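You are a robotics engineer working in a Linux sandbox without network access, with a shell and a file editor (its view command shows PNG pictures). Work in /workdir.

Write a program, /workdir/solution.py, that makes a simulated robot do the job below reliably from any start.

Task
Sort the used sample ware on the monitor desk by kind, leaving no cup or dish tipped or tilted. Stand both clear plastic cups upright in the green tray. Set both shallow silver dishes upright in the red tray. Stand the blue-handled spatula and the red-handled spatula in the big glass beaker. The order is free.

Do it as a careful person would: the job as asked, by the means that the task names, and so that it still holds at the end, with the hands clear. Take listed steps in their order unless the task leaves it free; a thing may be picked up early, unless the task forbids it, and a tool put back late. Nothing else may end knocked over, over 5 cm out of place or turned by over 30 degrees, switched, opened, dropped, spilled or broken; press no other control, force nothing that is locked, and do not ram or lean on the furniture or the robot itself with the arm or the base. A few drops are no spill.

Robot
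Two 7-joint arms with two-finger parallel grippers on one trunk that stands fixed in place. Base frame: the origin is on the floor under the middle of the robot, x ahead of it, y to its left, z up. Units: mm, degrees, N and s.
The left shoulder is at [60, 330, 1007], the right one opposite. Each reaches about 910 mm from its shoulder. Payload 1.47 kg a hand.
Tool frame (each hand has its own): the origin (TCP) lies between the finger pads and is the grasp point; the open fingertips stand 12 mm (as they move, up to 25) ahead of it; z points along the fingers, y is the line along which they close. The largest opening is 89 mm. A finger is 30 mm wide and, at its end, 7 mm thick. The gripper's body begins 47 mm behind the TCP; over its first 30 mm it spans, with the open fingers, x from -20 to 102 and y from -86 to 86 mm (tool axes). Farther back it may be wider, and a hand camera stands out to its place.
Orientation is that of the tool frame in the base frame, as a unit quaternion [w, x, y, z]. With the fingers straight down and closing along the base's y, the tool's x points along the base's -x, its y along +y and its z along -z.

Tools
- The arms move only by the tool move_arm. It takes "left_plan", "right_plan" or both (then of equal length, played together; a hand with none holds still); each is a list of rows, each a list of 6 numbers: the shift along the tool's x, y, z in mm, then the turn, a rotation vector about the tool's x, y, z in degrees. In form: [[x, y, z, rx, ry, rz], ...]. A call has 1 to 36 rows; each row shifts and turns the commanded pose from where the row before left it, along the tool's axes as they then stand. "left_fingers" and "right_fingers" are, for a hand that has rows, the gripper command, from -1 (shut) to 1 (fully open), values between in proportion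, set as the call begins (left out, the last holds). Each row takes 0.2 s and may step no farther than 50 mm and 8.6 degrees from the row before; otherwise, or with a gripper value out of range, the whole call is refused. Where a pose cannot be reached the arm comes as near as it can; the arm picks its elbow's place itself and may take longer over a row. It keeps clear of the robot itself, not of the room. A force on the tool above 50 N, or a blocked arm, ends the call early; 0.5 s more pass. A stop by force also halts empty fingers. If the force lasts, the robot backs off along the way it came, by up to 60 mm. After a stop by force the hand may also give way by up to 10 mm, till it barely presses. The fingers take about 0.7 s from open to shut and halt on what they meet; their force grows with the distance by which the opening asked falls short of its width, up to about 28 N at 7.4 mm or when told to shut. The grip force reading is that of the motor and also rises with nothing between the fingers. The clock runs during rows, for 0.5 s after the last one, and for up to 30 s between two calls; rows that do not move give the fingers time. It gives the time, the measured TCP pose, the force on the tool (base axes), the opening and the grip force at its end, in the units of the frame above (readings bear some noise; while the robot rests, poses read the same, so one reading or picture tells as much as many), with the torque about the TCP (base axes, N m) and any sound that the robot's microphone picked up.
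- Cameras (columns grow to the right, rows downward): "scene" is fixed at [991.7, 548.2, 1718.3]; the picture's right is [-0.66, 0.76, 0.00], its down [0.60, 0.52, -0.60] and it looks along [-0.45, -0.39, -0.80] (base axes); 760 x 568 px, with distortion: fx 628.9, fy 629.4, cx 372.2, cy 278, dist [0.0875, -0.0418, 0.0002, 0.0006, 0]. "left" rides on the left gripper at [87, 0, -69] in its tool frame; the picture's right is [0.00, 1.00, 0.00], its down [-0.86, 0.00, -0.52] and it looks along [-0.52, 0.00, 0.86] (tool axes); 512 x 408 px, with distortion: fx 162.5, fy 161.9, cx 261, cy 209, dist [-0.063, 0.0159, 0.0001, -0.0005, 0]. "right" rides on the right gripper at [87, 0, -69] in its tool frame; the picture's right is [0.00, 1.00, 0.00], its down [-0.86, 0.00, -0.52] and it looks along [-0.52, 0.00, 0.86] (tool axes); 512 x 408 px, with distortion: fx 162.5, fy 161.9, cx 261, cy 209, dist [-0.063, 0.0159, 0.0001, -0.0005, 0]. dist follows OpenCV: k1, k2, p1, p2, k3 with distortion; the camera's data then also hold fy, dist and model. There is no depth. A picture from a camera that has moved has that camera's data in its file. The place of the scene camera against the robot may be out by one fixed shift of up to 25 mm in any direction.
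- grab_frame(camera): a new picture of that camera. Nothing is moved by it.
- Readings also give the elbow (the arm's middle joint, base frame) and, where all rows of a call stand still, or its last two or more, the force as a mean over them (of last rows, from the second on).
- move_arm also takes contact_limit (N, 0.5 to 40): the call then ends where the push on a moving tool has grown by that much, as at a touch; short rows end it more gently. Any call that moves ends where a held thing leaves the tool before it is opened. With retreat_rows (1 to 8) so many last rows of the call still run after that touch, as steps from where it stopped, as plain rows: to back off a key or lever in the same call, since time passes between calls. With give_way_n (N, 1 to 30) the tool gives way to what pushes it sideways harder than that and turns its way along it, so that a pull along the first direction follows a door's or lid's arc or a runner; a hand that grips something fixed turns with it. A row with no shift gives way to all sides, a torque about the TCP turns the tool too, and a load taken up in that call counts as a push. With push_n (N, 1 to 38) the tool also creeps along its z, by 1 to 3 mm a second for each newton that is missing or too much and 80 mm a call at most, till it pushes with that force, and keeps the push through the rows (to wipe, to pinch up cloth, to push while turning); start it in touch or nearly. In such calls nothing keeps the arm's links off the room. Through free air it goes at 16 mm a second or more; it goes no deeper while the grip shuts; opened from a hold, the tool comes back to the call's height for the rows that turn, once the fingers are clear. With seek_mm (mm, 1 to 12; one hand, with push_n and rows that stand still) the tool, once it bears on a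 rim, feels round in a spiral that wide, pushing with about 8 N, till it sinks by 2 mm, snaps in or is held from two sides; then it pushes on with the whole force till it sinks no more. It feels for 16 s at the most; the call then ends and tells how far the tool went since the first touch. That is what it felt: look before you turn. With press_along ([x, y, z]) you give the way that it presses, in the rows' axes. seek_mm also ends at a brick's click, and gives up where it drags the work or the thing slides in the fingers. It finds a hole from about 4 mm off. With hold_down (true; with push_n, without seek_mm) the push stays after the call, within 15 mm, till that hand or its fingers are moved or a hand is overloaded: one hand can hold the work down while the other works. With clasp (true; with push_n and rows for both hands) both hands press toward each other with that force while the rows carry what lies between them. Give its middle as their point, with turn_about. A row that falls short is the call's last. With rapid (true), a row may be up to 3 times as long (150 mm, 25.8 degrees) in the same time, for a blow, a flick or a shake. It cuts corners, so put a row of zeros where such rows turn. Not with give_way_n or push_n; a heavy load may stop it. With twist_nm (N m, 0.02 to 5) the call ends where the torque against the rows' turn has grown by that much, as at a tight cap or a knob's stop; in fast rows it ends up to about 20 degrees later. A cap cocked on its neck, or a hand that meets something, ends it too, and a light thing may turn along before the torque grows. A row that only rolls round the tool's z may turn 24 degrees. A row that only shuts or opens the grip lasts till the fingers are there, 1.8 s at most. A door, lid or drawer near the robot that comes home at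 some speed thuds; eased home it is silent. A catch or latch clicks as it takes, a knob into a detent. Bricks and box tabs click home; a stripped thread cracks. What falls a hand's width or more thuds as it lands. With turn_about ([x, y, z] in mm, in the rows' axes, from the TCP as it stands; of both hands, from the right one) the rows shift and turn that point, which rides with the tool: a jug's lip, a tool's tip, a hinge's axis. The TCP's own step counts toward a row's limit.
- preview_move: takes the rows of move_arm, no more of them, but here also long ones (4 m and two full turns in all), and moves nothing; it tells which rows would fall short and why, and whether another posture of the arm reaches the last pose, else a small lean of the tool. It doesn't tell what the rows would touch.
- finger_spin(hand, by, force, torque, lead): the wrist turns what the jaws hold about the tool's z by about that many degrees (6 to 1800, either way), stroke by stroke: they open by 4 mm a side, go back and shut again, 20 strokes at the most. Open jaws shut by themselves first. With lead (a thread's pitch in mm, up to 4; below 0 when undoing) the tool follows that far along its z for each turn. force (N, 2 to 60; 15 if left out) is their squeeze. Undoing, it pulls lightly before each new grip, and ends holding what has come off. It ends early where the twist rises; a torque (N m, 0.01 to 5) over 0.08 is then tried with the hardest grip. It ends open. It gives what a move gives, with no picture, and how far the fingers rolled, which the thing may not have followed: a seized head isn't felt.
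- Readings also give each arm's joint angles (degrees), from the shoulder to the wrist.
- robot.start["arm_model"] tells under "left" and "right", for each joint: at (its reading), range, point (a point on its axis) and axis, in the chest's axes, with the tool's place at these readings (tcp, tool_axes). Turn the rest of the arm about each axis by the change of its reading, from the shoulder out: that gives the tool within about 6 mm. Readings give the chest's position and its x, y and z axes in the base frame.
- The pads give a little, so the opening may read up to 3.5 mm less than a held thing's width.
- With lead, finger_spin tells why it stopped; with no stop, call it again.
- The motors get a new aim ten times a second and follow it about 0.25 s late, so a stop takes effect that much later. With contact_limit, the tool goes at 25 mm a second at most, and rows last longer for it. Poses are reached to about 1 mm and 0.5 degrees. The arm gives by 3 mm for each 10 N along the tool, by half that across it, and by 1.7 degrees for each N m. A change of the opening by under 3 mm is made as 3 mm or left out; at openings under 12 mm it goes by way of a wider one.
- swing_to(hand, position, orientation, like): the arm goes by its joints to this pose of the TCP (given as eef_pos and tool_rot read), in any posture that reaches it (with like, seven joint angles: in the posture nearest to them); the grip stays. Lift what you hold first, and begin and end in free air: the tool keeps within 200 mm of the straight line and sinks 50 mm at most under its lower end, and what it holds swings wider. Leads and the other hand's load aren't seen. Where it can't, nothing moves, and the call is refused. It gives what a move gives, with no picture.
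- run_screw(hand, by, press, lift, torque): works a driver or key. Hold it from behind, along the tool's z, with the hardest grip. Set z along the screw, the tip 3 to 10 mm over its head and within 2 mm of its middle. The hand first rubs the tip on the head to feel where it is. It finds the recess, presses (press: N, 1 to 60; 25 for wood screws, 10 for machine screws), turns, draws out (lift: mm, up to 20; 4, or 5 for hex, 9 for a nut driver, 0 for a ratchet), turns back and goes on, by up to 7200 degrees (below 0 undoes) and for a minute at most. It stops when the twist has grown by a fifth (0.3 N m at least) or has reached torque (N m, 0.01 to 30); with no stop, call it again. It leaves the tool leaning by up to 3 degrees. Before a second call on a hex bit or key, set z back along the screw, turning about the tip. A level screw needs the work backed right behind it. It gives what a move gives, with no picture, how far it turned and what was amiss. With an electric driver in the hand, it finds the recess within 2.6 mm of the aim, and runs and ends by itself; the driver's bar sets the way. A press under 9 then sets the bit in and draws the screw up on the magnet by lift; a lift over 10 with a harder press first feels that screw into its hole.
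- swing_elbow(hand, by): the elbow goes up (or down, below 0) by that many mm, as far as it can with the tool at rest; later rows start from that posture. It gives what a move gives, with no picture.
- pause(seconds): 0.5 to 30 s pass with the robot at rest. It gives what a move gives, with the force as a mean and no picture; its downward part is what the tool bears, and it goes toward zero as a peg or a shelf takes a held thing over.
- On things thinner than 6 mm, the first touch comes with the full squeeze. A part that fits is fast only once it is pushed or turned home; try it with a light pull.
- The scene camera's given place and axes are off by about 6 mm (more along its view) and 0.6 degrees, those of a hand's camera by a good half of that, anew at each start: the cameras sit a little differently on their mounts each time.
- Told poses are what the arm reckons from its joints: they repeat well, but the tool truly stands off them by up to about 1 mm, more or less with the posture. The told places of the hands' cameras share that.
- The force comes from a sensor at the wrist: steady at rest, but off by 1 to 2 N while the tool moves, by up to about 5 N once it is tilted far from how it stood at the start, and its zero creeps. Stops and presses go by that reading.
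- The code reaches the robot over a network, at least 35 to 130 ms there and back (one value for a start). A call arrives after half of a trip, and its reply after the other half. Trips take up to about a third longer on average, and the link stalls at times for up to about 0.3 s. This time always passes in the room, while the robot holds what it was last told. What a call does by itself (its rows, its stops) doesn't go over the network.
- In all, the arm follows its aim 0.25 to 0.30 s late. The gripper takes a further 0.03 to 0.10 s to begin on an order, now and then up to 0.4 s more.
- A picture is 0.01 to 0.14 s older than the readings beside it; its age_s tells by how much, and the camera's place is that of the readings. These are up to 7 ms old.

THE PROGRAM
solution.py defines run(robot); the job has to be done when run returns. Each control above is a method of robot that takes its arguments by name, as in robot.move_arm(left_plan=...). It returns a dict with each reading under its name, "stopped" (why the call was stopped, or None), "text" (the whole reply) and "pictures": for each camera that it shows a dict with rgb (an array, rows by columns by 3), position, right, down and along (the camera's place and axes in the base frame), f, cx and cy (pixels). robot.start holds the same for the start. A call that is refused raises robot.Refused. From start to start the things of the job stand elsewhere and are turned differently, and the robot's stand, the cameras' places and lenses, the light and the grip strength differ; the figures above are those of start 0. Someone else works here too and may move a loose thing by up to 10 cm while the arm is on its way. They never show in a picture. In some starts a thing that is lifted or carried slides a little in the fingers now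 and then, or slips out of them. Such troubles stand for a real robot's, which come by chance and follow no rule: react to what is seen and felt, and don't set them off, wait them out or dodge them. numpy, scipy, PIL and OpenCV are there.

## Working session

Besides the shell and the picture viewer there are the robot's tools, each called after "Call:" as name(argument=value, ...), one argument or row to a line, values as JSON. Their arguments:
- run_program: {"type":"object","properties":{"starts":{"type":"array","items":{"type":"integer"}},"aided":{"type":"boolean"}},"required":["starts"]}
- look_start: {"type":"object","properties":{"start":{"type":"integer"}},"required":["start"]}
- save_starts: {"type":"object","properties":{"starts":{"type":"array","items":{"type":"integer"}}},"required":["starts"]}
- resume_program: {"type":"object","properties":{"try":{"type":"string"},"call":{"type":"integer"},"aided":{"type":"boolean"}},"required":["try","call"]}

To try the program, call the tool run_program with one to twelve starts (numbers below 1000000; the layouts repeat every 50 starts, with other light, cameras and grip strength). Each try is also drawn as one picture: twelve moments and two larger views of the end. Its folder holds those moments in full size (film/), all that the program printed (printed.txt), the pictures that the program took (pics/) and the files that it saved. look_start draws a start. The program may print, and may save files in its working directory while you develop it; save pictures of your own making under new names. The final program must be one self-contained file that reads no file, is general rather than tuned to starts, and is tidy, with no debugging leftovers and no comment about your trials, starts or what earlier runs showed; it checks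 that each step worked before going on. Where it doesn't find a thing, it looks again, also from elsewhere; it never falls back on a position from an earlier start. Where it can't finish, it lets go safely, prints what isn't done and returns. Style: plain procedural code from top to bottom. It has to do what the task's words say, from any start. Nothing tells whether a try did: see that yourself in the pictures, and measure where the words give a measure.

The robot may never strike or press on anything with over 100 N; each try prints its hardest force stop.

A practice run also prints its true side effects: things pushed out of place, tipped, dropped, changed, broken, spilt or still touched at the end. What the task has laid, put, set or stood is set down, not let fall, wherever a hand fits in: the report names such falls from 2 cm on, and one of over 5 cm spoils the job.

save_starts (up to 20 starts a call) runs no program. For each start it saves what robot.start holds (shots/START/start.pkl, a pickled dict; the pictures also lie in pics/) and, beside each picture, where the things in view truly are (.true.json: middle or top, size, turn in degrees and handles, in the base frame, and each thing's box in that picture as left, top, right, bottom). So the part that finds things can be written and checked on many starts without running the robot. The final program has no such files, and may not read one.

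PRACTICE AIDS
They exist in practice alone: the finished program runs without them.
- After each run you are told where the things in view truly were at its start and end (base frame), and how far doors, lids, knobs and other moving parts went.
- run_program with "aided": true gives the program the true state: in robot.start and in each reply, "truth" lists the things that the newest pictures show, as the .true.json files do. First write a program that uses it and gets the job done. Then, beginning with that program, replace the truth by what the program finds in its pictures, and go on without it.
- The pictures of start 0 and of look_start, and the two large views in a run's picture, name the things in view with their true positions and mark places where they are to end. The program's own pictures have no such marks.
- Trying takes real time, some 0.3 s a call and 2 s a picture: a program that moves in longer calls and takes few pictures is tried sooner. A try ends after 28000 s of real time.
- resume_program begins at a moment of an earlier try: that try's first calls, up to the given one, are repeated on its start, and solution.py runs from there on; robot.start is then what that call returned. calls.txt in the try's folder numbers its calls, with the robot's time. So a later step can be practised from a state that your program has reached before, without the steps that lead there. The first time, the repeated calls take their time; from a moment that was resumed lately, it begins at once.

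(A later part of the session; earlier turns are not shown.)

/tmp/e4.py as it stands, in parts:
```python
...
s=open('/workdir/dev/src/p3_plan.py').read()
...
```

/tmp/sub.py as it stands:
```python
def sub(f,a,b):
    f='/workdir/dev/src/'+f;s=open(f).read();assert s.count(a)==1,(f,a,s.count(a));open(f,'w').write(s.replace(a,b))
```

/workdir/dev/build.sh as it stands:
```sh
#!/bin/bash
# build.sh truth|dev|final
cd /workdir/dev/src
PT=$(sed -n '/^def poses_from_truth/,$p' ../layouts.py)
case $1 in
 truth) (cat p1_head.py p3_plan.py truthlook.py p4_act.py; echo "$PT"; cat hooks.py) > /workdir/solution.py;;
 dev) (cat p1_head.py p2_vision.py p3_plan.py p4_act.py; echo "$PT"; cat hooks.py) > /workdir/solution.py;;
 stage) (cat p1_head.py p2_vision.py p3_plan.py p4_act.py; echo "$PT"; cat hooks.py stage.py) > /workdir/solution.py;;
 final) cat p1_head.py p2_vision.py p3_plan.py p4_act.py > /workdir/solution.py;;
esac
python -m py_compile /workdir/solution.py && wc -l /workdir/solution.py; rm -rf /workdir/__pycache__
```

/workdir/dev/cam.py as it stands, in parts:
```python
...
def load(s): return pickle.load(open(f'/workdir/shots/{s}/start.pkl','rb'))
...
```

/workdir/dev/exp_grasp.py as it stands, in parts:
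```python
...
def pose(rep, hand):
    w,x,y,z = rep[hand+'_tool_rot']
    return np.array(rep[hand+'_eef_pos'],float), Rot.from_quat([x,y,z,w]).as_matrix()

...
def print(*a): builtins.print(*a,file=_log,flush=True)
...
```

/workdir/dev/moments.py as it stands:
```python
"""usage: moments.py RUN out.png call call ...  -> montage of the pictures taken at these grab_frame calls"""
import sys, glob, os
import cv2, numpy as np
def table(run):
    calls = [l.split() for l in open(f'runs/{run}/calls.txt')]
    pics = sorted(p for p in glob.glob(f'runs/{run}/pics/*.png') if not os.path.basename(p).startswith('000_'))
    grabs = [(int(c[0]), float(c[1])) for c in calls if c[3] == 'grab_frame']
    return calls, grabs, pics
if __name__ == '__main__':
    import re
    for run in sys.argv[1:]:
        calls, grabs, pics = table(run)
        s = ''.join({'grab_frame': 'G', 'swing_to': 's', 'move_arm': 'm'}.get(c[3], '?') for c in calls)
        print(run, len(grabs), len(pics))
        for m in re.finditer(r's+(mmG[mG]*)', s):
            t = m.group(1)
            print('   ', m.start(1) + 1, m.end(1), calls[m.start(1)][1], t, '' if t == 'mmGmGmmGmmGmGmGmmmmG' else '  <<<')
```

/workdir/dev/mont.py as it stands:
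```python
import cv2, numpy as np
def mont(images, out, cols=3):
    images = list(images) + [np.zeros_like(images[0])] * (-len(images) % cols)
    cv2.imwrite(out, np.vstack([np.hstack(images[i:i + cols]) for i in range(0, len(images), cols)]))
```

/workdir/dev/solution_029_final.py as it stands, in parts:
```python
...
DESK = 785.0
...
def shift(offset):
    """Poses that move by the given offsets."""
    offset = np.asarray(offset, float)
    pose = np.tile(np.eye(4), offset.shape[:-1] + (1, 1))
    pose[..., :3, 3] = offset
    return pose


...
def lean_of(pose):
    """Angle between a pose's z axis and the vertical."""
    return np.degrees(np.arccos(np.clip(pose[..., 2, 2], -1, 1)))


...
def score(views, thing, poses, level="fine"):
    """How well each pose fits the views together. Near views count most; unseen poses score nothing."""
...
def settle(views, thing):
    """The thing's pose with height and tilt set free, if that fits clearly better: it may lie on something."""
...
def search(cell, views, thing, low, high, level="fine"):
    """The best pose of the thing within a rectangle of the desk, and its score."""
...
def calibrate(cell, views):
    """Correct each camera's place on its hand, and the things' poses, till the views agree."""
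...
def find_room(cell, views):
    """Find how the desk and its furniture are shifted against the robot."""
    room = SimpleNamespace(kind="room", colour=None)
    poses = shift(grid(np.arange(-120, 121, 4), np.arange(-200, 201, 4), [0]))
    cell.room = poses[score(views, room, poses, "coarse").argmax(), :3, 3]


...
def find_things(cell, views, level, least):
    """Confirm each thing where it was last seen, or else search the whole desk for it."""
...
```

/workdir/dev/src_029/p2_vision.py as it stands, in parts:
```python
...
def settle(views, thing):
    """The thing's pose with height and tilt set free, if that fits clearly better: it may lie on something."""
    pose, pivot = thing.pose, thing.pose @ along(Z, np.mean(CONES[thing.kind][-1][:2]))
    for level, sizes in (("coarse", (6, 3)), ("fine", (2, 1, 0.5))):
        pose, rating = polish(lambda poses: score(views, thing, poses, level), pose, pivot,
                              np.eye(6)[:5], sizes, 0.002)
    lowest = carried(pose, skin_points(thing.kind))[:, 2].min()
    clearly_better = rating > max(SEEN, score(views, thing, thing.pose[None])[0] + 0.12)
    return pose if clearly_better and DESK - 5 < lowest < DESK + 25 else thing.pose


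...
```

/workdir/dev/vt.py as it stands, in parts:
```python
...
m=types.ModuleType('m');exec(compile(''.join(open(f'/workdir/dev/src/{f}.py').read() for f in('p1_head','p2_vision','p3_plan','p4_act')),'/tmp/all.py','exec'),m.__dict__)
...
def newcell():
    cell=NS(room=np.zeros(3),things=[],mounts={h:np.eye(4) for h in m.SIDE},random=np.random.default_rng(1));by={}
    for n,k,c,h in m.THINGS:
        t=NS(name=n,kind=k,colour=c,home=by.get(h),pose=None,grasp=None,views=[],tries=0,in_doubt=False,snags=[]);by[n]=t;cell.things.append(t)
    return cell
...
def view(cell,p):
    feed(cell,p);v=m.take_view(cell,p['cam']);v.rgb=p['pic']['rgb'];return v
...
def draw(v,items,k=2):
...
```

View /tmp/c1.png

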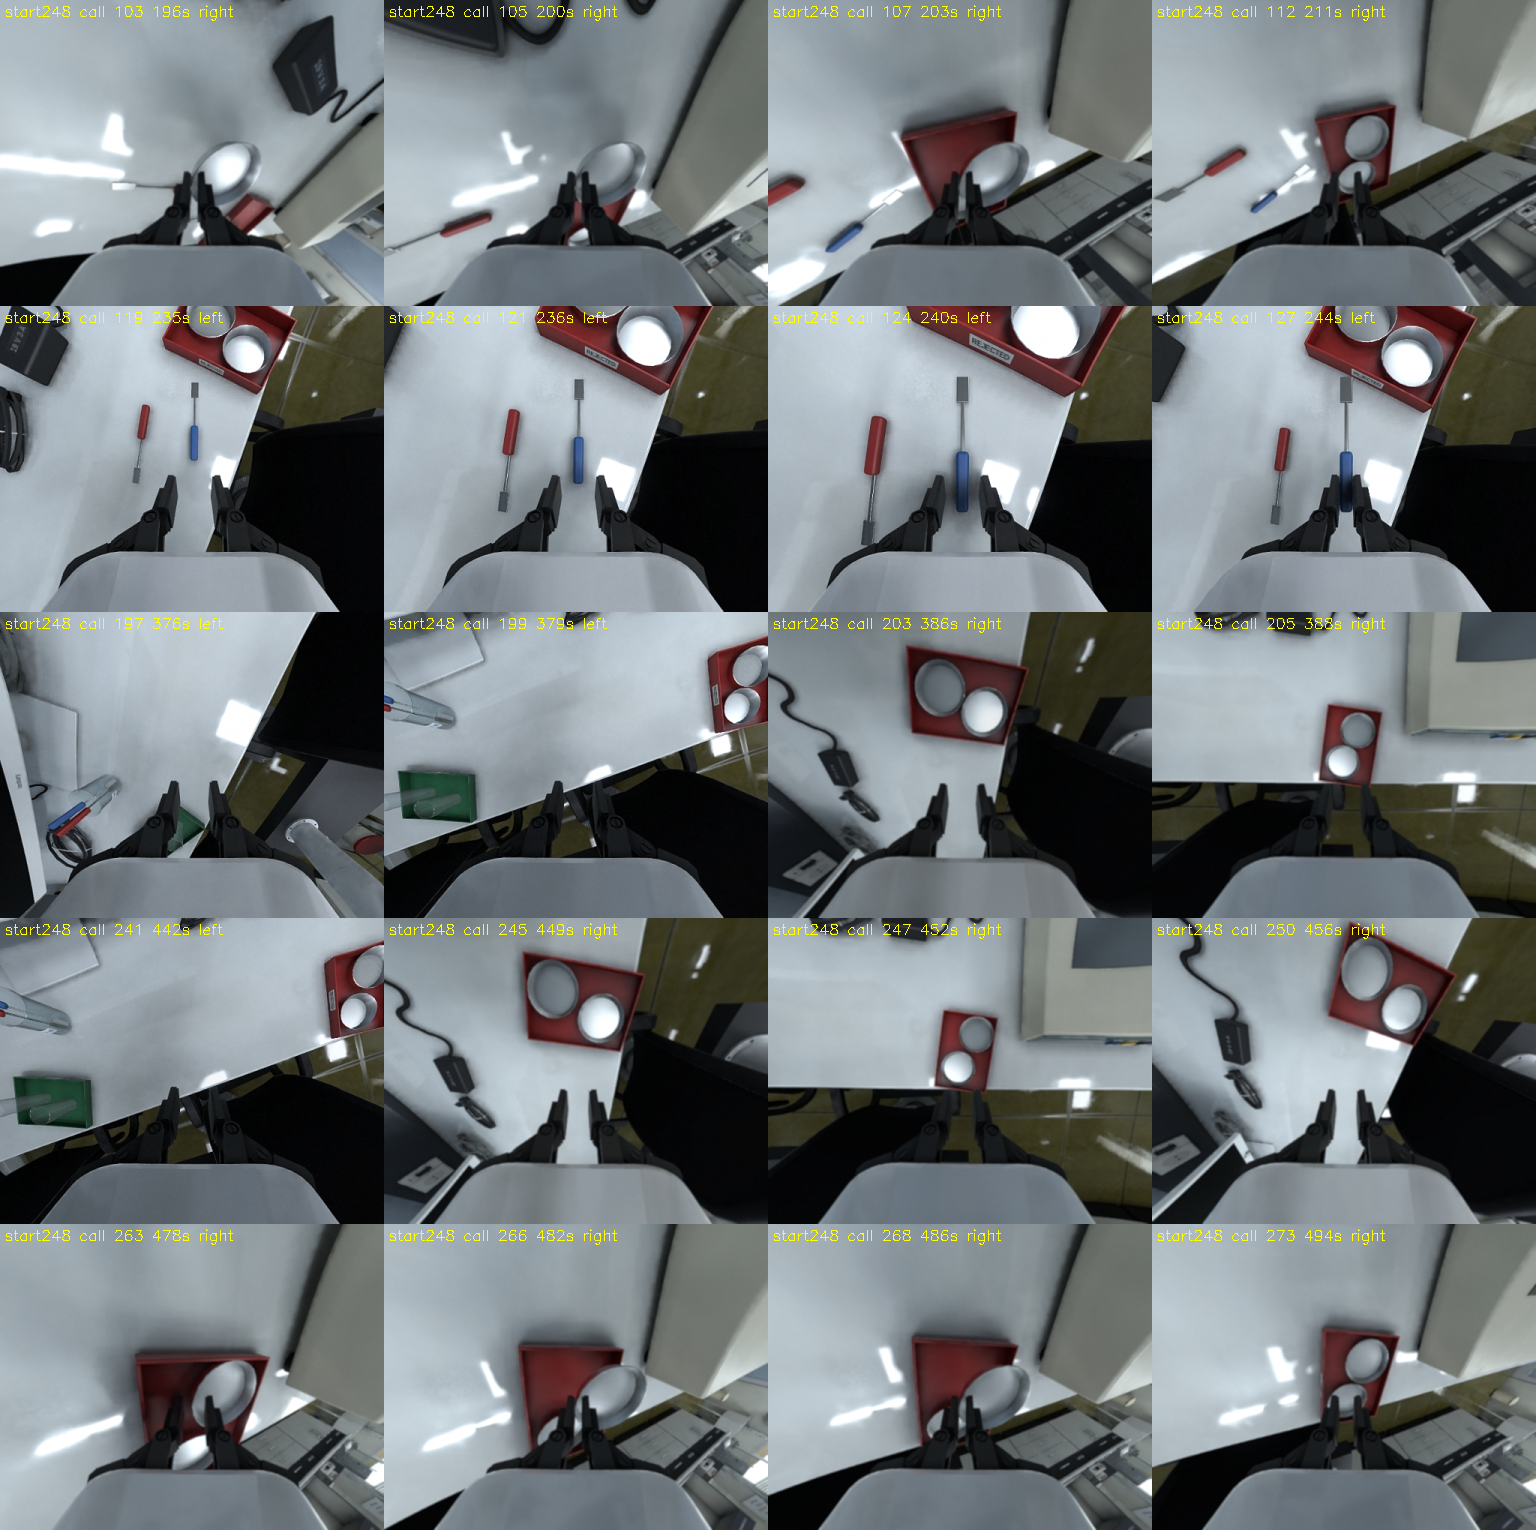

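```bash
cd /workdir; cat >> dev/vt.py <<'E'
def loadfinal(d,gap=40):
    "pictures of a run that saved no readings: the tool pose follows from the camera's"
    import json
    from moments import table
    from scipy.spatial.transform import Rotation as Ro
    calls,grabs,pics=table(d);out=[]
    def cam(j):
        C=m.shift(j['position']);C[:3,:3]=np.transpose([j['right'],j['down'],j['along']]);return C
    M=m.shift([87,0,-69]);M[:3,:3]=np.transpose([[0,1,0],[-0.8556,0,-0.5176],[-0.5176,0,0.8556]])
    for (n,t),p in zip(grabs,pics):
        j=json.load(open(p[:-4]+'.json'));h=p.split('_')[-1][:-4];j['rgb']=cv2.imread(p)[:,:,::-1].copy()
        T=cam(j)@np.linalg.inv(M)
        out.append(dict(call=n,cam=h,pic=j,rep={h+'_eef_pos':T[:3,3],h+'_tool_rot':np.roll(Ro.from_matrix(T[:3,:3]).as_quat(),1),h+'_finger_gap':89 if n<27 else gap}))
    return out
E
cat > /tmp/v6.py <<'E'
import sys;sys.path.insert(0,'/workdir/dev')
from vt import *
P=loadfinal('029_start248',20);cell=newcell();V=[view(cell,p) for p in P[:8]]
m.find_room(cell,V);m.find_things(cell,V,'coarse',m.SEEN);m.calibrate(cell,V);m.find_things(cell,V,'fine',m.SEEN)
d1,d2=cell.things[5:7];out=[]
for lo,hi in ((185,212),(227,254),(275,302)):
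    V=[view(cell,p) for p in P if lo<=p['call']<=hi]
    for d,xy in ((d1,(502,-426)),(d2,(586,-466))):
        c=np.r_[xy,0];d.pose=m.shift([*xy,788]);d.pose,r=m.search(cell,V,d,c-25,c+25);s=m.settle(V,d)
        print(lo,d.name,d.pose[:3,3],round(r,2),'settled',s[:3,3],round(float(m.lean_of(s)),1),round(float(m.score(V,d,s[None])[0]),2));d.pose=s
    v=V[6];im=draw(v,[],4)[100:800,650:1450];im2=draw(v,[(d1,d1.pose,(0,255,0)),(d2,d2.pose,(0,255,255))],4)[100:800,650:1450];out+=[im]
cv2.imwrite('/tmp/m4.png',cv2.resize(np.hstack(out),None,fx=0.7,fy=0.7,interpolation=cv2.INTER_AREA))
E
OMP_NUM_THREADS=1 python3 /tmp/v6.py
```

```text
185 first dish [ 500. -426.  788.] 0.58 settled [ 500. -426.  788.] 0.0 0.58
185 second dish [ 586.5 -468.1  788. ] 0.51 settled [ 586.5 -468.1  788. ] 0.0 0.51
227 first dish [ 500. -426.  788.] 0.58 settled [ 500. -426.  788.] 0.0 0.58
227 second dish [ 591.6 -475.6  788. ] 0.52 settled [ 591.6 -475.6  788. ] 0.0 0.52
275 first dish [ 500.  -426.6  788. ] 0.58 settled [ 500.  -426.6  788. ] 0.0 0.58
275 second dish [ 587.5 -469.1  788. ] 0.51 settled [ 585.3 -468.   795. ] 1.0 0.64
```

View /tmp/m4.png

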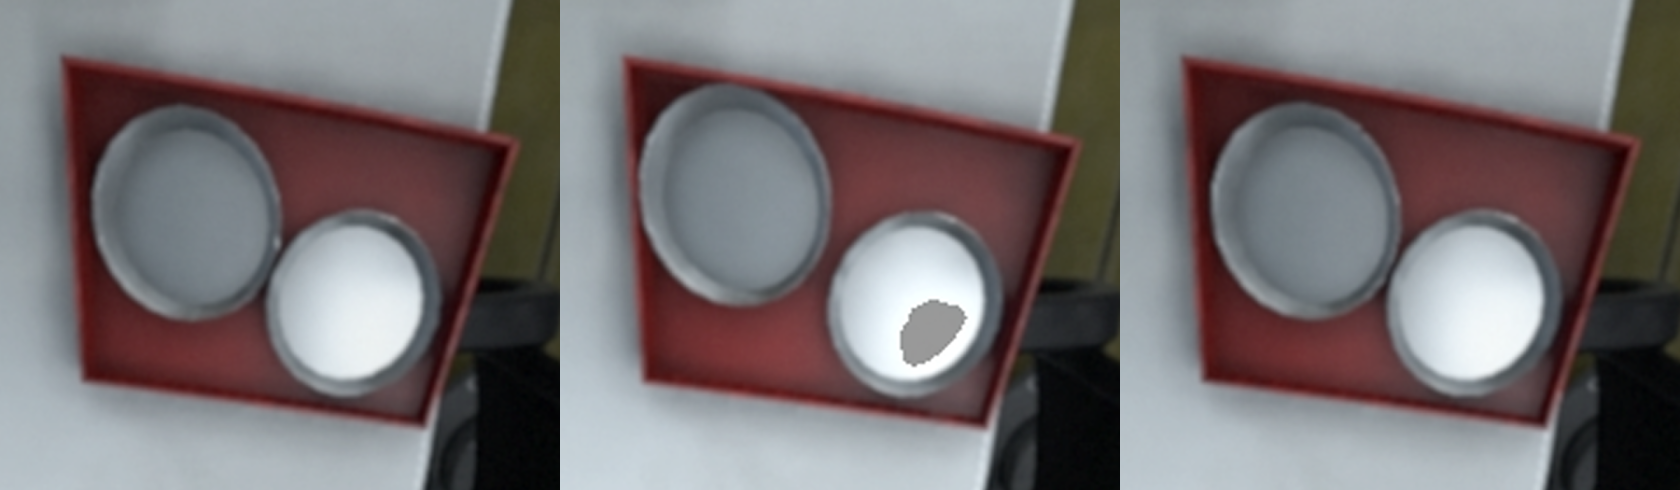

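```bash
cd /workdir; python3 - <<'E'
exec(open('/tmp/sub.py').read())
sub('p2_vision.py','''    """The thing's pose with height and tilt set free, if that fits clearly better: it may lie on something."""''','''    """The thing's pose with height and tilt set free, if that fits clearly better and has it lying on something."""''')
sub('p2_vision.py','''    return pose if clearly_better and DESK - 5 < lowest < DESK + 25 else thing.pose''','''    propped = norm((pose - thing.pose)[:3, 2]) > 0.09 or lowest > DESK + 14
    return pose if clearly_better and propped and DESK - 5 < lowest < DESK + 25 else thing.pose''')
E
OMP_NUM_THREADS=1 python3 /tmp/v6.py; ls runs | tr '\n' ' '; cat > /tmp/g1.py <<'E'
import sys,glob,pickle,os
for d in sorted(glob.glob('/workdir/runs/02[3-8]_*/pics.pkl')):
    P=pickle.load(open(d,'rb'))['pics']
    g=[round(p['rep'][p['cam']+'_finger_gap'],1) for p in P]
    print(d.split('/')[-2],[x for x in g if 31<x<35 or 37<x<52])
E
python3 /tmp/g1.py
```

```text
185 first dish [ 500. -426.  788.] 0.58 settled [ 500. -426.  788.] 0.0 0.58
185 second dish [ 586.5 -468.1  788. ] 0.51 settled [ 586.5 -468.1  788. ] 0.0 0.51
227 first dish [ 500. -426.  788.] 0.58 settled [ 500. -426.  788.] 0.0 0.58
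227 second dish [ 591.6 -475.6  788. ] 0.52 settled [ 591.6 -475.6  788. ] 0.0 0.52
275 first dish [ 500.  -426.6  788. ] 0.58 settled [ 500.  -426.6  788. ] 0.0 0.58
275 second dish [ 587.5 -469.1  788. ] 0.51 settled [ 587.5 -469.1  788. ] 0.0 0.51
003_start0 004_start0 005_start0 005_start1 005_start10 005_start11 005_start2 005_start3 005_start4 005_start5 005_start6 005_start7 005_start8 005_start9 006_start0 007_start0 008_start0 009_start0 010_start1 010_start10 010_start11 010_start12 010_start2 010_start3 010_start4 010_start5 010_start6 010_start7 010_start8 010_start9 011_start13 011_start14 011_start15 011_start16 011_start17 011_start18 011_start19 011_start20 011_start21 011_start22 011_start23 011_start24 012_start22 012_start24 012_start25 012_start26 012_start27 012_start28 012_start29 012_start72 013_start50 013_start51 013_start52 013_start53 013_start54 013_start55 013_start56 013_start57 013_start58 013_start59 013_start60 013_start61 014_start54 014_start56 014_start59 014_start60 014_start61 014_start62 014_start63 014_start64 015_start56 015_start65 015_start66 015_start67 015_start68 015_start69 015_start70 015_start71 016_start100 016_start73 016_start74 016_start75 016_start76 016_start77 016_start78 016_start79 017_start101 017_start102 017_start103 017_start104 017_start105 017_start106 017_start107 017_start108 018_start105 018_start109 018_start110 018_start111 018_start112 018_start113 018_start114 018_start115 019_start109 019_start111 019_start116 019_start117 019_start118 019_start119 019_start120 019_start121 020_start111 021_start122 021_start123 021_start124 021_start125 021_start126 021_start127 021_start128 021_start129 022_start30 022_start31 022_start32 022_start33 022_start34 022_start35 023_start36 023_start37 023_start38 023_start39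 023_start40 023_start41 024_start42 024_start43 024_start44 024_start45 024_start46 024_start47 024_start48 024_start49 025_start47 026_start47 027_start130 027_start131 027_start132 027_start133 028_start131 028_start132 028_start134 028_start135 028_start136 028_start137 029_start242 029_start243 029_start244 029_start245 029_start246 029_start247 029_start248 029_start249 025_start47 [40.4, 40.4, 40.4]
026_start47 [37.6, 44.8, 44.8, 44.8]
027_start130 [43.9, 43.9, 43.9, 37.4, 37.4, 37.4]
027_start131 []
027_start132 [45.1, 42.0, 42.0]
027_start133 [41.2, 41.2, 41.2, 44.7, 44.7, 45.5, 45.5, 45.5]
028_start131 [38.0, 38.0, 43.9, 43.9, 43.9]
028_start132 [42.8, 42.8, 42.8, 44.4, 44.4, 45.6, 45.6, 45.6]
028_start134 [37.1, 37.1, 37.1, 41.1, 41.1, 41.1, 45.6, 45.6, 45.6]
028_start135 [37.2, 37.2, 37.2, 42.8, 42.8, 42.8, 45.6, 45.6, 45.6]
028_start136 [37.8, 37.8, 37.8, 44.5, 44.5, 44.5, 45.6, 45.6, 45.6]
028_start137 [42.9, 42.5, 42.5, 45.5, 45.5, 45.5]
```

```bash
cd /workdir; dev/build.sh final; awk 'length>120{print FILENAME": "FNR": "length}' solution.py; diff dev/solution_029_final.py solution.py; md5sum solution.py; cp solution.py dev/solution_030_final.py; rm -rf dev/src_030; cp -r dev/src dev/src_030
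```

```text
1210 /workdir/solution.py
436c436
<     """The thing's pose with height and tilt set free, if that fits clearly better: it may lie on something."""
---
>     """The thing's pose with height and tilt set free, if that fits clearly better and has it lying on something."""
443c443,444
<     return pose if clearly_better and DESK - 5 < lowest < DESK + 25 else thing.pose
---
>     propped = norm((pose - thing.pose)[:3, 2]) > 0.09 or lowest > DESK + 14
>     return pose if clearly_better and propped and DESK - 5 < lowest < DESK + 25 else thing.pose
5989cfc72d50251de7924027c70c42aa  solution.py
```

Call:
run_program(
  starts=[316,317,318,319,320,321,322,323,324,325],
)

```text
start 316: the program ran to its end; ended at 364 s after 189 calls; force stops 0; side effects: none; picture: runs/030_start316/film.png
truly, at the start (base frame, mm): tall sample cup middle [675.0, -78.0, 828.0], turned -2.0 degrees; passed tray top [525.0, 434.0, 788.0], turned 156.0 degrees; sample cup middle [630.0, -13.0, 821.0], turned 53.0 degrees; weighing dish middle [481.0, 42.0, 793.0], turned 175.0 degrees; rejected tray top [562.0, -360.0, 788.0], turned 78.0 degrees; weighing dish middle [710.0, -230.0, 793.0], turned -90.0 degrees; lab spatula middle [608.0, 111.0, 791.0], turned 79.0 degrees; mixing beaker middle [707.0, 226.0, 831.0], turned 103.0 degrees; lab spatula middle [476.0, -145.0, 791.0], turned -117.0 degrees; passed tray middle [525.0, 434.0, 796.0], turned 156.0 degrees
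truly, at the end (base frame, mm): tall sample cup middle [488.0, 470.0, 831.0], turned 164.0 degrees; passed tray top [525.0, 434.0, 788.0], turned 156.0 degrees; sample cup middle [566.0, 427.0, 824.0], turned 24.0 degrees; weighing dish middle [539.0, -401.0, 795.0], turned 129.0 degrees; rejected tray top [562.0, -360.0, 788.0], turned 78.0 degrees; weighing dish middle [586.0, -317.0, 795.0], turned -60.0 degrees; lab spatula middle [722.0, 226.0, 857.0], turned -145.0 degrees; mixing beaker middle [707.0, 226.0, 831.0], turned 103.0 degrees; lab spatula middle [711.0, 236.0, 855.0], turned -130.0 degrees; passed tray middle [525.0, 434.0, 796.0], turned 156.0 degrees
truly, parts that move: die plug knob slides from 0 (shut) to 35 (open) mm: 0 at the start, 0 to 0 on the way, 0 at the end; computer power button slides from 0 (shut) to 4 (open) mm: -0 at the start, -0 to -0 on the way, -0 at the end; melt flow tester start button slides from 0 (shut) to 4 (open) mm: -0 at the start, -0 to -0 on the way, -0 at the end; melt flow tester heat button slides from 0 (shut) to 4 (open) mm: -0 at the start, -0 to -0 on the way, -0 at the end; near chair seat turns from 0 (shut) to 360 (open) degrees: -0 at the start, -0 to -0 on the way, -0 at the end; far chair seat turns from 0 (shut) to 360 (open) degrees: -0 at the start, -0 to -0 on the way, -0 at the end
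All the ware is sorted.

start 317: the program ran to its end; ended at 363 s after 190 calls; force stops 0; side effects: none; picture: runs/030_start317/film.png
truly, at the start (base frame, mm): tall sample cup middle [664.0, -11.0, 828.0], turned -67.0 degrees; passed tray top [583.0, 473.0, 788.0], turned -30.0 degrees; sample cup middle [651.0, 183.0, 821.0], turned 156.0 degrees; weighing dish middle [520.0, 150.0, 793.0], turned -90.0 degrees; rejected tray top [544.0, -382.0, 788.0], turned 162.0 degrees; weighing dish middle [710.0, -130.0, 793.0], turned -90.0 degrees; lab spatula middle [554.0, 33.0, 791.0], turned 40.0 degrees; mixing beaker middle [750.0, 147.0, 831.0], turned -40.0 degrees; lab spatula middle [530.0, -50.0, 791.0], turned 0.0 degrees; rejected tray middle [544.0, -382.0, 796.0], turned 162.0 degrees
truly, at the end (base frame, mm): tall sample cup middle [554.0, 500.0, 831.0], turned -67.0 degrees; passed tray top [583.0, 473.0, 788.0], turned -30.0 degrees; sample cup middle [612.0, 449.0, 824.0], turned 128.0 degrees; weighing dish middle [500.0, -386.0, 795.0], turned -11.0 degrees; rejected tray top [544.0, -382.0, 788.0], turned 162.0 degrees; weighing dish middle [590.0, -404.0, 795.0], turned -122.0 degrees; lab spatula middle [758.0, 140.0, 855.0], turned 126.0 degrees; mixing beaker middle [750.0, 147.0, 831.0], turned -40.0 degrees; lab spatula middle [745.0, 130.0, 859.0], turned 128.0 degrees; melt flow tester start button middle [569.0, -692.0, 847.0], slid to -0.0 (shut 0.0, open 4.0); melt flow tester heat button middle [569.0, -726.0, 847.0], slid to -0.0 (shut 0.0, open 4.0); passed tray middle [583.0, 473.0, 796.0], turned -30.0 degrees; rejected tray middle [544.0, -382.0, 796.0], turned 162.0 degrees
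truly, parts that move: die plug knob slides from 0 (shut) to 35 (open) mm: 0 at the start, 0 to 0 on the way, 0 at the end; melt flow tester start button slides from 0 (shut) to 4 (open) mm: -0 at the start, -0 to -0 on the way, -0 at the end; melt flow tester heat button slides from 0 (shut) to 4 (open) mm: -0 at the start, -0 to -0 on the way, -0 at the end; melt flow tester purge button slides from 0 (shut) to 4 (open) mm: -0 at the start, -0 to -0 on the way, -0 at the end; computer power button slides from 0 (shut) to 4 (open) mm: -0 at the start, -0 to -0 on the way, -0 at the end; melt flow tester cut button slides from 0 (shut) to 4 (open) mm: -0 at the start, -0 to -0 on the way, -0 at the end; melt flow tester power switch turns from 0 (shut) to 24 (open) degrees: -0 at the start, -0 to -0 on the way, -0 at the end; near chair seat turns from 0 (shut) to 360 (open) degrees: -0 at the start, -0 to -0 on the way, -0 at the end
All the ware is sorted.

start 318: the program ran to its end; ended at 542 s after 258 calls; force stops 0; side effects: none; picture: runs/030_start318/film.png
truly, at the start (base frame, mm): tall sample cup middle [575.0, -43.0, 828.0], turned -111.0 degrees; passed tray top [505.0, 368.0, 788.0], turned 97.0 degrees; sample cup middle [674.0, 86.0, 821.0], turned 156.0 degrees; weighing dish middle [537.0, 127.0, 793.0], turned -177.0 degrees; rejected tray top [582.0, -407.0, 788.0], turned -125.0 degrees; weighing dish middle [710.0, -180.0, 793.0], turned -90.0 degrees; lab spatula middle [530.0, -20.0, 791.0], turned -90.0 degrees; mixing beaker middle [677.0, 431.0, 831.0], turned -108.0 degrees; lab spatula middle [540.0, -184.0, 791.0], turned 53.0 degrees; passed tray middle [505.0, 368.0, 796.0], turned 97.0 degrees
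truly, at the end (base frame, mm): tall sample cup middle [512.0, 408.0, 831.0], turned -157.0 degrees; passed tray top [505.0, 368.0, 788.0], turned 97.0 degrees; sample cup middle [506.0, 329.0, 824.0], turned 95.0 degrees; weighing dish middle [567.0, -449.0, 795.0], turned 122.0 degrees; rejected tray top [582.0, -407.0, 788.0], turned -125.0 degrees; weighing dish middle [624.0, -373.0, 795.0], turned -90.0 degrees; lab spatula middle [680.0, 441.0, 855.0], turned -120.0 degrees; mixing beaker middle [677.0, 431.0, 831.0], turned -108.0 degrees; lab spatula middle [694.0, 433.0, 859.0], turned -120.0 degrees; passed tray middle [505.0, 368.0, 796.0], turned 97.0 degrees; melt flow tester start button middle [569.0, -742.0, 847.0], slid to -0.0 (shut 0.0, open 4.0); rejected tray middle [582.0, -407.0, 796.0], turned -125.0 degrees
truly, parts that move: die plug knob slides from 0 (shut) to 35 (open) mm: 0 at the start, 0 to 0 on the way, 0 at the end; melt flow tester start button slides from 0 (shut) to 4 (open) mm: -0 at the start, -0 to -0 on the way, -0 at the end; computer power button slides from 0 (shut) to 4 (open) mm: -0 at the start, -0 to -0 on the way, -0 at the end; melt flow tester heat button slides from 0 (shut) to 4 (open) mm: -0 at the start, -0 to -0 on the way, -0 at the end; melt flow tester purge button slides from 0 (shut) to 4 (open) mm: -0 at the start, -0 to -0 on the way, -0 at the end; melt flow tester cut button slides from 0 (shut) to 4 (open) mm: -0 at the start, -0 to -0 on the way, -0 at the end; near chair seat turns from 0 (shut) to 360 (open) degrees: -0 at the start, -0 to -0 on the way, -0 at the end
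All the ware is sorted.

start 319: the program ran to its end; ended at 475 s after 215 calls; force stops 0; side effects: none; picture: runs/030_start319/film.png
truly, at the start (base frame, mm): tall sample cup middle [665.0, -111.0, 828.0], turned 76.0 degrees; passed tray top [562.0, 305.0, 788.0], turned 92.0 degrees; sample cup middle [636.0, 89.0, 821.0], turned -111.0 degrees; weighing dish middle [522.0, 66.0, 793.0], turned 2.0 degrees; rejected tray top [526.0, -431.0, 788.0], turned 36.0 degrees; weighing dish middle [710.0, -230.0, 793.0], turned -90.0 degrees; lab spatula middle [530.0, -70.0, 791.0], turned -90.0 degrees; mixing beaker middle [733.0, 320.0, 831.0], turned 51.0 degrees; lab spatula middle [601.0, -98.0, 791.0], turned 97.0 degrees; die plug knob middle [712.0, -744.0, 1052.0], slid to 0.0 (shut 0.0, open 35.0); melt flow tester start button middle [569.0, -792.0, 847.0], slid to -0.0 (shut 0.0, open 4.0); melt flow tester heat button middle [569.0, -826.0, 847.0], slid to -0.0 (shut 0.0, open 4.0); melt flow tester purge button middle [569.0, -860.0, 847.0], slid to -0.0 (shut 0.0, open 4.0); melt flow tester cut button middle [569.0, -894.0, 847.0], slid to -0.0 (shut 0.0, open 4.0); melt flow tester power switch middle [568.0, -927.0, 846.0], turned to -0.0 degrees (shut 0.0, open 24.0); rejected tray middle [526.0, -431.0, 796.0], turned 36.0 degrees
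truly, at the end (base frame, mm): tall sample cup middle [569.0, 346.0, 831.0], turned 134.0 degrees; passed tray top [562.0, 305.0, 788.0], turned 92.0 degrees; sample cup middle [558.0, 268.0, 824.0], turned -171.0 degrees; weighing dish middle [556.0, -395.0, 795.0], turned -179.0 degrees; rejected tray top [526.0, -431.0, 788.0], turned 36.0 degrees; weighing dish middle [501.0, -468.0, 795.0], turned -151.0 degrees; lab spatula middle [734.0, 331.0, 854.0], turned -110.0 degrees; mixing beaker middle [733.0, 320.0, 831.0], turned 51.0 degrees; lab spatula middle [747.0, 325.0, 857.0], turned -125.0 degrees; rejected tray middle [526.0, -431.0, 796.0], turned 36.0 degrees
truly, parts that move: die plug knob slides from 0 (shut) to 35 (open) mm: 0 at the start, 0 to 0 on the way, 0 at the end; melt flow tester start button slides from 0 (shut) to 4 (open) mm: -0 at the start, -0 to -0 on the way, -0 at the end; melt flow tester heat button slides from 0 (shut) to 4 (open) mm: -0 at the start, -0 to -0 on the way, -0 at the end; melt flow tester purge button slides from 0 (shut) to 4 (open) mm: -0 at the start, -0 to -0 on the way, -0 at the end; melt flow tester cut button slides from 0 (shut) to 4 (open) mm: -0 at the start, -0 to -0 on the way, -0 at the end; melt flow tester power switch turns from 0 (shut) to 24 (open) degrees: -0 at the start, -0 to -0 on the way, -0 at the end; computer power button slides from 0 (shut) to 4 (open) mm: -0 at the start, -0 to -0 on the way, -0 at the end; near chair seat turns from 0 (shut) to 360 (open) degrees: -0 at the start, -0 to -0 on the way, -0 at the end
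All the ware is sorted.

start 320: the program ran to its end; ended at 386 s after 190 calls; force stops 0; side effects: none; picture: runs/030_start320/film.png
truly, at the start (base frame, mm): tall sample cup middle [680.0, -28.0, 828.0], turned 156.0 degrees; passed tray top [726.0, 446.0, 788.0], turned 88.0 degrees; sample cup middle [613.0, 118.0, 821.0], turned 179.0 degrees; weighing dish middle [520.0, 150.0, 793.0], turned -90.0 degrees; rejected tray top [525.0, -343.0, 788.0], turned -115.0 degrees; weighing dish middle [710.0, -130.0, 793.0], turned -90.0 degrees; lab spatula middle [506.0, 39.0, 791.0], turned 146.0 degrees; mixing beaker middle [739.0, 217.0, 831.0], turned 94.0 degrees; lab spatula middle [573.0, -76.0, 791.0], turned 178.0 degrees; rejected tray middle [525.0, -343.0, 796.0], turned -115.0 degrees
truly, at the end (base frame, mm): tall sample cup middle [709.0, 479.0, 831.0], turned -115.0 degrees; passed tray top [726.0, 446.0, 788.0], turned 88.0 degrees; sample cup middle [709.0, 400.0, 824.0], turned -106.0 degrees; weighing dish middle [562.0, -308.0, 795.0], turned -47.0 degrees; rejected tray top [525.0, -343.0, 788.0], turned -115.0 degrees; weighing dish middle [496.0, -378.0, 795.0], turned 61.0 degrees; lab spatula middle [741.0, 231.0, 857.0], turned -127.0 degrees; mixing beaker middle [739.0, 217.0, 831.0], turned 94.0 degrees; lab spatula middle [750.0, 220.0, 855.0], turned -142.0 degrees; die plug knob middle [713.0, -644.0, 1052.0], slid to 0.0 (shut 0.0, open 35.0); melt flow tester start button middle [569.0, -692.0, 847.0], slid to -0.0 (shut 0.0, open 4.0); melt flow tester heat button middle [569.0, -726.0, 847.0], slid to -0.0 (shut 0.0, open 4.0); rejected tray middle [525.0, -343.0, 796.0], turned -115.0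 degrees; melt flow tester purge button middle [569.0, -760.0, 847.0], slid to -0.0 (shut 0.0, open 4.0)
truly, parts that move: die plug knob slides from 0 (shut) to 35 (open) mm: 0 at the start, 0 to 0 on the way, 0 at the end; melt flow tester start button slides from 0 (shut) to 4 (open) mm: -0 at the start, -0 to -0 on the way, -0 at the end; melt flow tester heat button slides from 0 (shut) to 4 (open) mm: -0 at the start, -0 to -0 on the way, -0 at the end; melt flow tester purge button slides from 0 (shut) to 4 (open) mm: -0 at the start, -0 to -0 on the way, -0 at the end; computer power button slides from 0 (shut) to 4 (open) mm: -0 at the start, -0 to -0 on the way, -0 at the end; melt flow tester cut button slides from 0 (shut) to 4 (open) mm: -0 at the start, -0 to -0 on the way, -0 at the end; melt flow tester power switch turns from 0 (shut) to 24 (open) degrees: -0 at the start, -0 to -0 on the way, -0 at the end; near chair seat turns from 0 (shut) to 360 (open) degrees: -0 at the start, -0 to -0 on the way, -0 at the end
All the ware is sorted.

start 321: the program ran to its end; ended at 382 s after 187 calls; force stops 0; side effects: none; picture: runs/030_start321/film.png
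truly, at the start (base frame, mm): tall sample cup middle [663.0, 40.0, 828.0], turned -50.0 degrees; passed tray top [523.0, 364.0, 788.0], turned -6.0 degrees; sample cup middle [643.0, 190.0, 821.0], turned -77.0 degrees; weighing dish middle [520.0, 150.0, 793.0], turned -90.0 degrees; rejected tray top [549.0, -384.0, 788.0], turned -162.0 degrees; weighing dish middle [710.0, -130.0, 793.0], turned -90.0 degrees; lab spatula middle [551.0, -64.0, 791.0], turned 123.0 degrees; mixing beaker middle [771.0, 242.0, 831.0], turned -164.0 degrees; lab spatula middle [474.0, -98.0, 791.0], turned 89.0 degrees; passed tray middle [523.0, 364.0, 796.0], turned -6.0 degrees
truly, at the end (base frame, mm): tall sample cup middle [564.0, 369.0, 831.0], turned -49.0 degrees; passed tray top [523.0, 364.0, 788.0], turned -6.0 degrees; sample cup middle [487.0, 360.0, 824.0], turned -77.0 degrees; weighing dish middle [515.0, -414.0, 795.0], turned 14.0 degrees; rejected tray top [550.0, -384.0, 788.0], turned -162.0 degrees; weighing dish middle [606.0, -388.0, 795.0], turned -121.0 degrees; lab spatula middle [785.0, 237.0, 858.0], turned -144.0 degrees; mixing beaker middle [771.0, 242.0, 831.0], turned -164.0 degrees; lab spatula middle [777.0, 251.0, 855.0], turned -144.0 degrees; die plug knob middle [713.0, -644.0, 1052.0], slid to 0.0 (shut 0.0, open 35.0); melt flow tester start button middle [569.0, -692.0, 847.0], slid to -0.0 (shut 0.0, open 4.0); passed tray middle [523.0, 364.0, 796.0], turned -6.0 degrees; melt flow tester heat button middle [569.0, -726.0, 847.0], slid to -0.0 (shut 0.0, open 4.0); rejected tray middle [550.0, -384.0, 796.0], turned -162.0 degrees
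truly, parts that move: die plug knob slides from 0 (shut) to 35 (open) mm: 0 at the start, 0 to 0 on the way, 0 at the end; melt flow tester start button slides from 0 (shut) to 4 (open) mm: -0 at the start, -0 to -0 on the way, -0 at the end; melt flow tester heat button slides from 0 (shut) to 4 (open) mm: -0 at the start, -0 to -0 on the way, -0 at the end; melt flow tester purge button slides from 0 (shut) to 4 (open) mm: -0 at the start, -0 to -0 on the way, -0 at the end; computer power button slides from 0 (shut) to 4 (open) mm: -0 at the start, -0 to -0 on the way, -0 at the end; melt flow tester cut button slides from 0 (shut) to 4 (open) mm: -0 at the start, -0 to -0 on the way, -0 at the end; near chair seat turns from 0 (shut) to 360 (open) degrees: -0 at the start, -0 to -0 on the way, -0 at the end
All the ware is sorted.

start 322: the program ran to its end; ended at 386 s after 196 calls; force stops 0; side effects: none; picture: runs/030_start322/film.png
truly, at the start (base frame, mm): tall sample cup middle [545.0, -51.0, 828.0], turned 29.0 degrees; passed tray top [614.0, 423.0, 788.0], turned 136.0 degrees; sample cup middle [562.0, 27.0, 821.0], turned -47.0 degrees; weighing dish middle [487.0, 238.0, 793.0], turned -93.0 degrees; rejected tray top [607.0, -372.0, 788.0], turned 163.0 degrees; weighing dish middle [660.0, -180.0, 793.0], turned -90.0 degrees; lab spatula middle [520.0, 110.0, 791.0], turned 6.0 degrees; mixing beaker middle [713.0, 171.0, 831.0], turned -3.0 degrees; lab spatula middle [527.0, -133.0, 791.0], turned -166.0 degrees
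truly, at the end (base frame, mm): tall sample cup middle [592.0, 457.0, 831.0], turned 43.0 degrees; passed tray top [614.0, 423.0, 788.0], turned 136.0 degrees; sample cup middle [637.0, 392.0, 824.0], turned -62.0 degrees; weighing dish middle [567.0, -344.0, 795.0], turned -123.0 degrees; rejected tray top [607.0, -372.0, 788.0], turned 163.0 degrees; weighing dish middle [646.0, -396.0, 795.0], turned -74.0 degrees; lab spatula middle [716.0, 160.0, 854.0], turned 122.0 degrees; mixing beaker middle [713.0, 171.0, 831.0], turned -3.0 degrees; lab spatula middle [725.0, 170.0, 855.0], turned -160.0 degrees; melt flow tester start button middle [519.0, -742.0, 847.0], slid to -0.0 (shut 0.0, open 4.0); melt flow tester heat button middle [519.0, -776.0, 847.0], slid to -0.0 (shut 0.0, open 4.0)
truly, parts that move: die plug knob slides from 0 (shut) to 35 (open) mm: 0 at the start, 0 to 0 on the way, 0 at the end; melt flow tester start button slides from 0 (shut) to 4 (open) mm: -0 at the start, -0 to -0 on the way, -0 at the end; melt flow tester heat button slides from 0 (shut) to 4 (open) mm: -0 at the start, -0 to -0 on the way, -0 at the end; computer power button slides from 0 (shut) to 4 (open) mm: -0 at the start, -0 to -0 on the way, -0 at the end; melt flow tester purge button slides from 0 (shut) to 4 (open) mm: -0 at the start, -0 to -0 on the way, -0 at the end; melt flow tester cut button slides from 0 (shut) to 4 (open) mm: -0 at the start, -0 to -0 on the way, -0 at the end; near chair seat turns from 0 (shut) to 360 (open) degrees: -0 at the start, -0 to -0 on the way, -0 at the end; left desk outlet switch turns from 0 (shut) to 24 (open) degrees: 24 at the start, 24 to 24 on the way, 24 at the end
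All the ware is sorted.

start 323: the program ran to its end; ended at 552 s after 276 calls; force stops 0; side effects: none; picture: runs/030_start323/film.png
truly, at the start (base frame, mm): tall sample cup middle [679.0, -83.0, 828.0], turned -13.0 degrees; passed tray top [522.0, 434.0, 788.0], turned -117.0 degrees; sample cup middle [675.0, 127.0, 821.0], turned 77.0 degrees; weighing dish middle [544.0, 179.0, 793.0], turned 5.0 degrees; rejected tray top [680.0, -326.0, 788.0], turned 177.0 degrees; weighing dish middle [710.0, -180.0, 793.0], turned -90.0 degrees; lab spatula middle [550.0, -38.0, 791.0], turned -23.0 degrees; mixing beaker middle [771.0, 277.0, 831.0], turned 17.0 degrees; lab spatula middle [525.0, -141.0, 791.0], turned -8.0 degrees; passed tray middle [522.0, 434.0, 796.0], turned -117.0 degrees
truly, at the end (base frame, mm): tall sample cup middle [547.0, 465.0, 831.0], turned 122.0 degrees; passed tray top [522.0, 434.0, 788.0], turned -117.0 degrees; sample cup middle [501.0, 406.0, 824.0], turned 151.0 degrees; weighing dish middle [633.0, -341.0, 795.0], turned -86.0 degrees; rejected tray top [680.0, -326.0, 788.0], turned 177.0 degrees; weighing dish middle [724.0, -343.0, 795.0], turned -98.0 degrees; lab spatula middle [782.0, 284.0, 853.0], turned -145.0 degrees; mixing beaker middle [771.0, 277.0, 831.0], turned 17.0 degrees; lab spatula middle [779.0, 273.0, 860.0], turned -138.0 degrees; passed tray middle [522.0, 434.0, 796.0], turned -117.0 degrees; melt flow tester start button middle [569.0, -742.0, 847.0], slid to -0.0 (shut 0.0, open 4.0)
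truly, parts that move: die plug knob slides from 0 (shut) to 35 (open) mm: 0 at the start, 0 to 0 on the way, 0 at the end; melt flow tester start button slides from 0 (shut) to 4 (open) mm: -0 at the start, -0 to -0 on the way, -0 at the end; computer power button slides from 0 (shut) to 4 (open) mm: -0 at the start, -0 to -0 on the way, -0 at the end; melt flow tester heat button slides from 0 (shut) to 4 (open) mm: -0 at the start, -0 to -0 on the way, -0 at the end; melt flow tester purge button slides from 0 (shut) to 4 (open) mm: -0 at the start, -0 to -0 on the way, -0 at the end; melt flow tester cut button slides from 0 (shut) to 4 (open) mm: -0 at the start, -0 to -0 on the way, -0 at the end; near chair seat turns from 0 (shut) to 360 (open) degrees: -0 at the start, -0 to -0 on the way, -0 at the end; far chair seat turns from 0 (shut) to 360 (open) degrees: -0 at the start, -0 to -0 on the way, -0 at the end
All the ware is sorted.

start 324: the program ran to its end; ended at 378 s after 188 calls; force stops 0; side effects: none; picture: runs/030_start324/film.png
truly, at the start (base frame, mm): tall sample cup middle [597.0, -80.0, 828.0], turned 125.0 degrees; passed tray top [459.0, 285.0, 788.0], turned 92.0 degrees; sample cup middle [560.0, 11.0, 821.0], turned 164.0 degrees; weighing dish middle [470.0, 100.0, 793.0], turned -90.0 degrees; rejected tray top [556.0, -368.0, 788.0], turned -66.0 degrees; weighing dish middle [660.0, -180.0, 793.0], turned -90.0 degrees; lab spatula middle [480.0, -20.0, 791.0], turned -90.0 degrees; mixing beaker middle [654.0, 290.0, 831.0], turned -159.0 degrees; lab spatula middle [480.0, -100.0, 791.0], turned 0.0 degrees; passed tray middle [459.0, 285.0, 796.0], turned 92.0 degrees
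truly, at the end (base frame, mm): tall sample cup middle [469.0, 326.0, 831.0], turned 65.0 degrees; passed tray top [459.0, 285.0, 788.0], turned 92.0 degrees; sample cup middle [459.0, 249.0, 824.0], turned 89.0 degrees; weighing dish middle [552.0, -317.0, 795.0], turned 151.0 degrees; rejected tray top [556.0, -368.0, 788.0], turned -66.0 degrees; weighing dish middle [563.0, -412.0, 795.0], turned -119.0 degrees; lab spatula middle [661.0, 298.0, 855.0], turned -136.0 degrees; mixing beaker middle [654.0, 290.0, 831.0], turned -159.0 degrees; lab spatula middle [671.0, 286.0, 859.0], turned -136.0 degrees; melt flow tester start button middle [519.0, -742.0, 847.0], slid to -0.0 (shut 0.0, open 4.0); melt flow tester heat button middle [519.0, -776.0, 847.0], slid to -0.0 (shut 0.0, open 4.0); passed tray middle [459.0, 285.0, 796.0], turned 92.0 degrees; rejected tray middle [556.0, -368.0, 796.0], turned -66.0 degrees
truly, parts that move: die plug knob slides from 0 (shut) to 35 (open) mm: 0 at the start, 0 to 0 on the way, 0 at the end; melt flow tester start button slides from 0 (shut) to 4 (open) mm: -0 at the start, -0 to -0 on the way, -0 at the end; melt flow tester heat button slides from 0 (shut) to 4 (open) mm: -0 at the start, -0 to -0 on the way, -0 at the end; computer power button slides from 0 (shut) to 4 (open) mm: -0 at the start, -0 to -0 on the way, -0 at the end; melt flow tester purge button slides from 0 (shut) to 4 (open) mm: -0 at the start, -0 to -0 on the way, -0 at the end; melt flow tester cut button slides from 0 (shut) to 4 (open) mm: -0 at the start, -0 to -0 on the way, -0 at the end; near chair seat turns from 0 (shut) to 360 (open) degrees: -0 at the start, -0 to -0 on the way, -0 at the end; left desk outlet switch turns from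 0 (shut) to 24 (open) degrees: 24 at the start, 24 to 24 on the way, 24 at the end
All the ware is sorted.

start 325: the program ran to its end; ended at 635 s after 296 calls; force stops 0; side effects: none; picture: runs/030_start325/film.png
truly, at the start (base frame, mm): tall sample cup middle [633.0, -66.0, 828.0], turned -49.0 degrees; passed tray top [523.0, 334.0, 788.0], turned -10.0 degrees; sample cup middle [675.0, 8.0, 821.0], turned 79.0 degrees; weighing dish middle [520.0, 50.0, 793.0], turned -90.0 degrees; rejected tray top [548.0, -451.0, 788.0], turned 88.0 degrees; weighing dish middle [710.0, -230.0, 793.0], turned -90.0 degrees; lab spatula middle [500.0, -230.0, 791.0], turned -76.0 degrees; mixing beaker middle [739.0, 361.0, 831.0], turned 11.0 degrees; lab spatula middle [639.0, -131.0, 791.0], turned 168.0 degrees
truly, at the end (base frame, mm): tall sample cup middle [564.0, 336.0, 831.0], turned -49.0 degrees; passed tray top [523.0, 334.0, 788.0], turned -10.0 degrees; sample cup middle [470.0, 324.0, 824.0], turned 79.0 degrees; weighing dish middle [534.0, -497.0, 795.0], turned -137.0 degrees; rejected tray top [548.0, -451.0, 788.0], turned 88.0 degrees; weighing dish middle [564.0, -408.0, 795.0], turned -135.0 degrees; lab spatula middle [736.0, 348.0, 853.0], turned 66.0 degrees; mixing beaker middle [739.0, 361.0, 831.0], turned 11.0 degrees; lab spatula middle [751.0, 364.0, 857.0], turned 149.0 degrees; rejected tray middle [548.0, -451.0, 796.0], turned 88.0 degrees; passed tray middle [523.0, 334.0, 796.0], turned -10.0 degrees; die plug knob middle [712.0, -744.0, 1052.0], slid to 0.0 (shut 0.0, open 35.0)
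truly, parts that move: die plug knob slides from 0 (shut) to 35 (open) mm: 0 at the start, 0 to 0 on the way, 0 at the end; computer power button slides from 0 (shut) to 4 (open) mm: -0 at the start, -0 to -0 on the way, -0 at the end; melt flow tester start button slides from 0 (shut) to 4 (open) mm: -0 at the start, -0 to -0 on the way, -0 at the end; melt flow tester heat button slides from 0 (shut) to 4 (open) mm: -0 at the start, -0 to -0 on the way, -0 at the end; near chair seat turns from 0 (shut) to 360 (open) degrees: -0 at the start, -0 to -0 on the way, -0 at the end
All the ware is sorted.
```

```bash
cd /workdir; python3 dev/moments.py $(for s in 316 317 318 319 320 321 322 323 324 325; do echo 030_start$s; done) | awk '/^030/||/<<</'; for s in 316 317 318 319 320 321 322 323 324 325; do echo -n "$s:$(python3 dev/moments.py 030_start$s | grep -c mmG) "; done; ls runs/030_start316/film; python3 - <<'E'
import cv2,numpy as np,glob
T=[]
for s in range(316,326):
    f=sorted(glob.glob(f'/workdir/runs/030_start{s}/film/*.png'))
    f=[x for x in f if 'end' not in x.split('/')[-1]] or f
    im=cv2.imread(f[-1]);im=im[60:,60:700];im=cv2.resize(im,(512,406),interpolation=cv2.INTER_AREA)
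    im=(255*(im/255.)**0.75).astype(np.uint8)
    cv2.putText(im,f'{s} {f[-1].split("/")[-1]}',(4,18),0,0.6,(0,255,255),2);T.append(im)
T+=[np.zeros_like(T[0])]*2
cv2.imwrite('/tmp/ends.png',np.vstack([np.hstack(T[i:i+4]) for i in (0,4,8)]))
E
```

```text
030_start316 61 61
030_start317 61 61
030_start318 83 83
    117 129 267.6 mmGmGmmGmmmmG   <<<
030_start319 68 68
030_start320 61 61
030_start321 60 60
030_start322 63 63
    142 164 294.2 mmGmGmmGmmGmGGmGmGmmmmG   <<<
030_start323 90 90
    92 106 202.4 mmGmGmmGmmGmmmG   <<<
    160 174 332.4 mmGmGmmGmmGmmmG   <<<
030_start324 61 61
030_start325 97 97
    49 54 117.3 mmGmGm   <<<
    149 163 363.2 mmGmGmmGmmGmmmG   <<<
316:6 317:6 318:8 319:7 320:6 321:6 322:6 323:8 324:6 325:9 00_0s.png
01_18s.png
02_31s.png
03_79s.png
04_109s.png
05_133s.png
06_151s.png
07_180s.png
08_232s.png
09_281s.png
10_317s.png
11_364s.png
```

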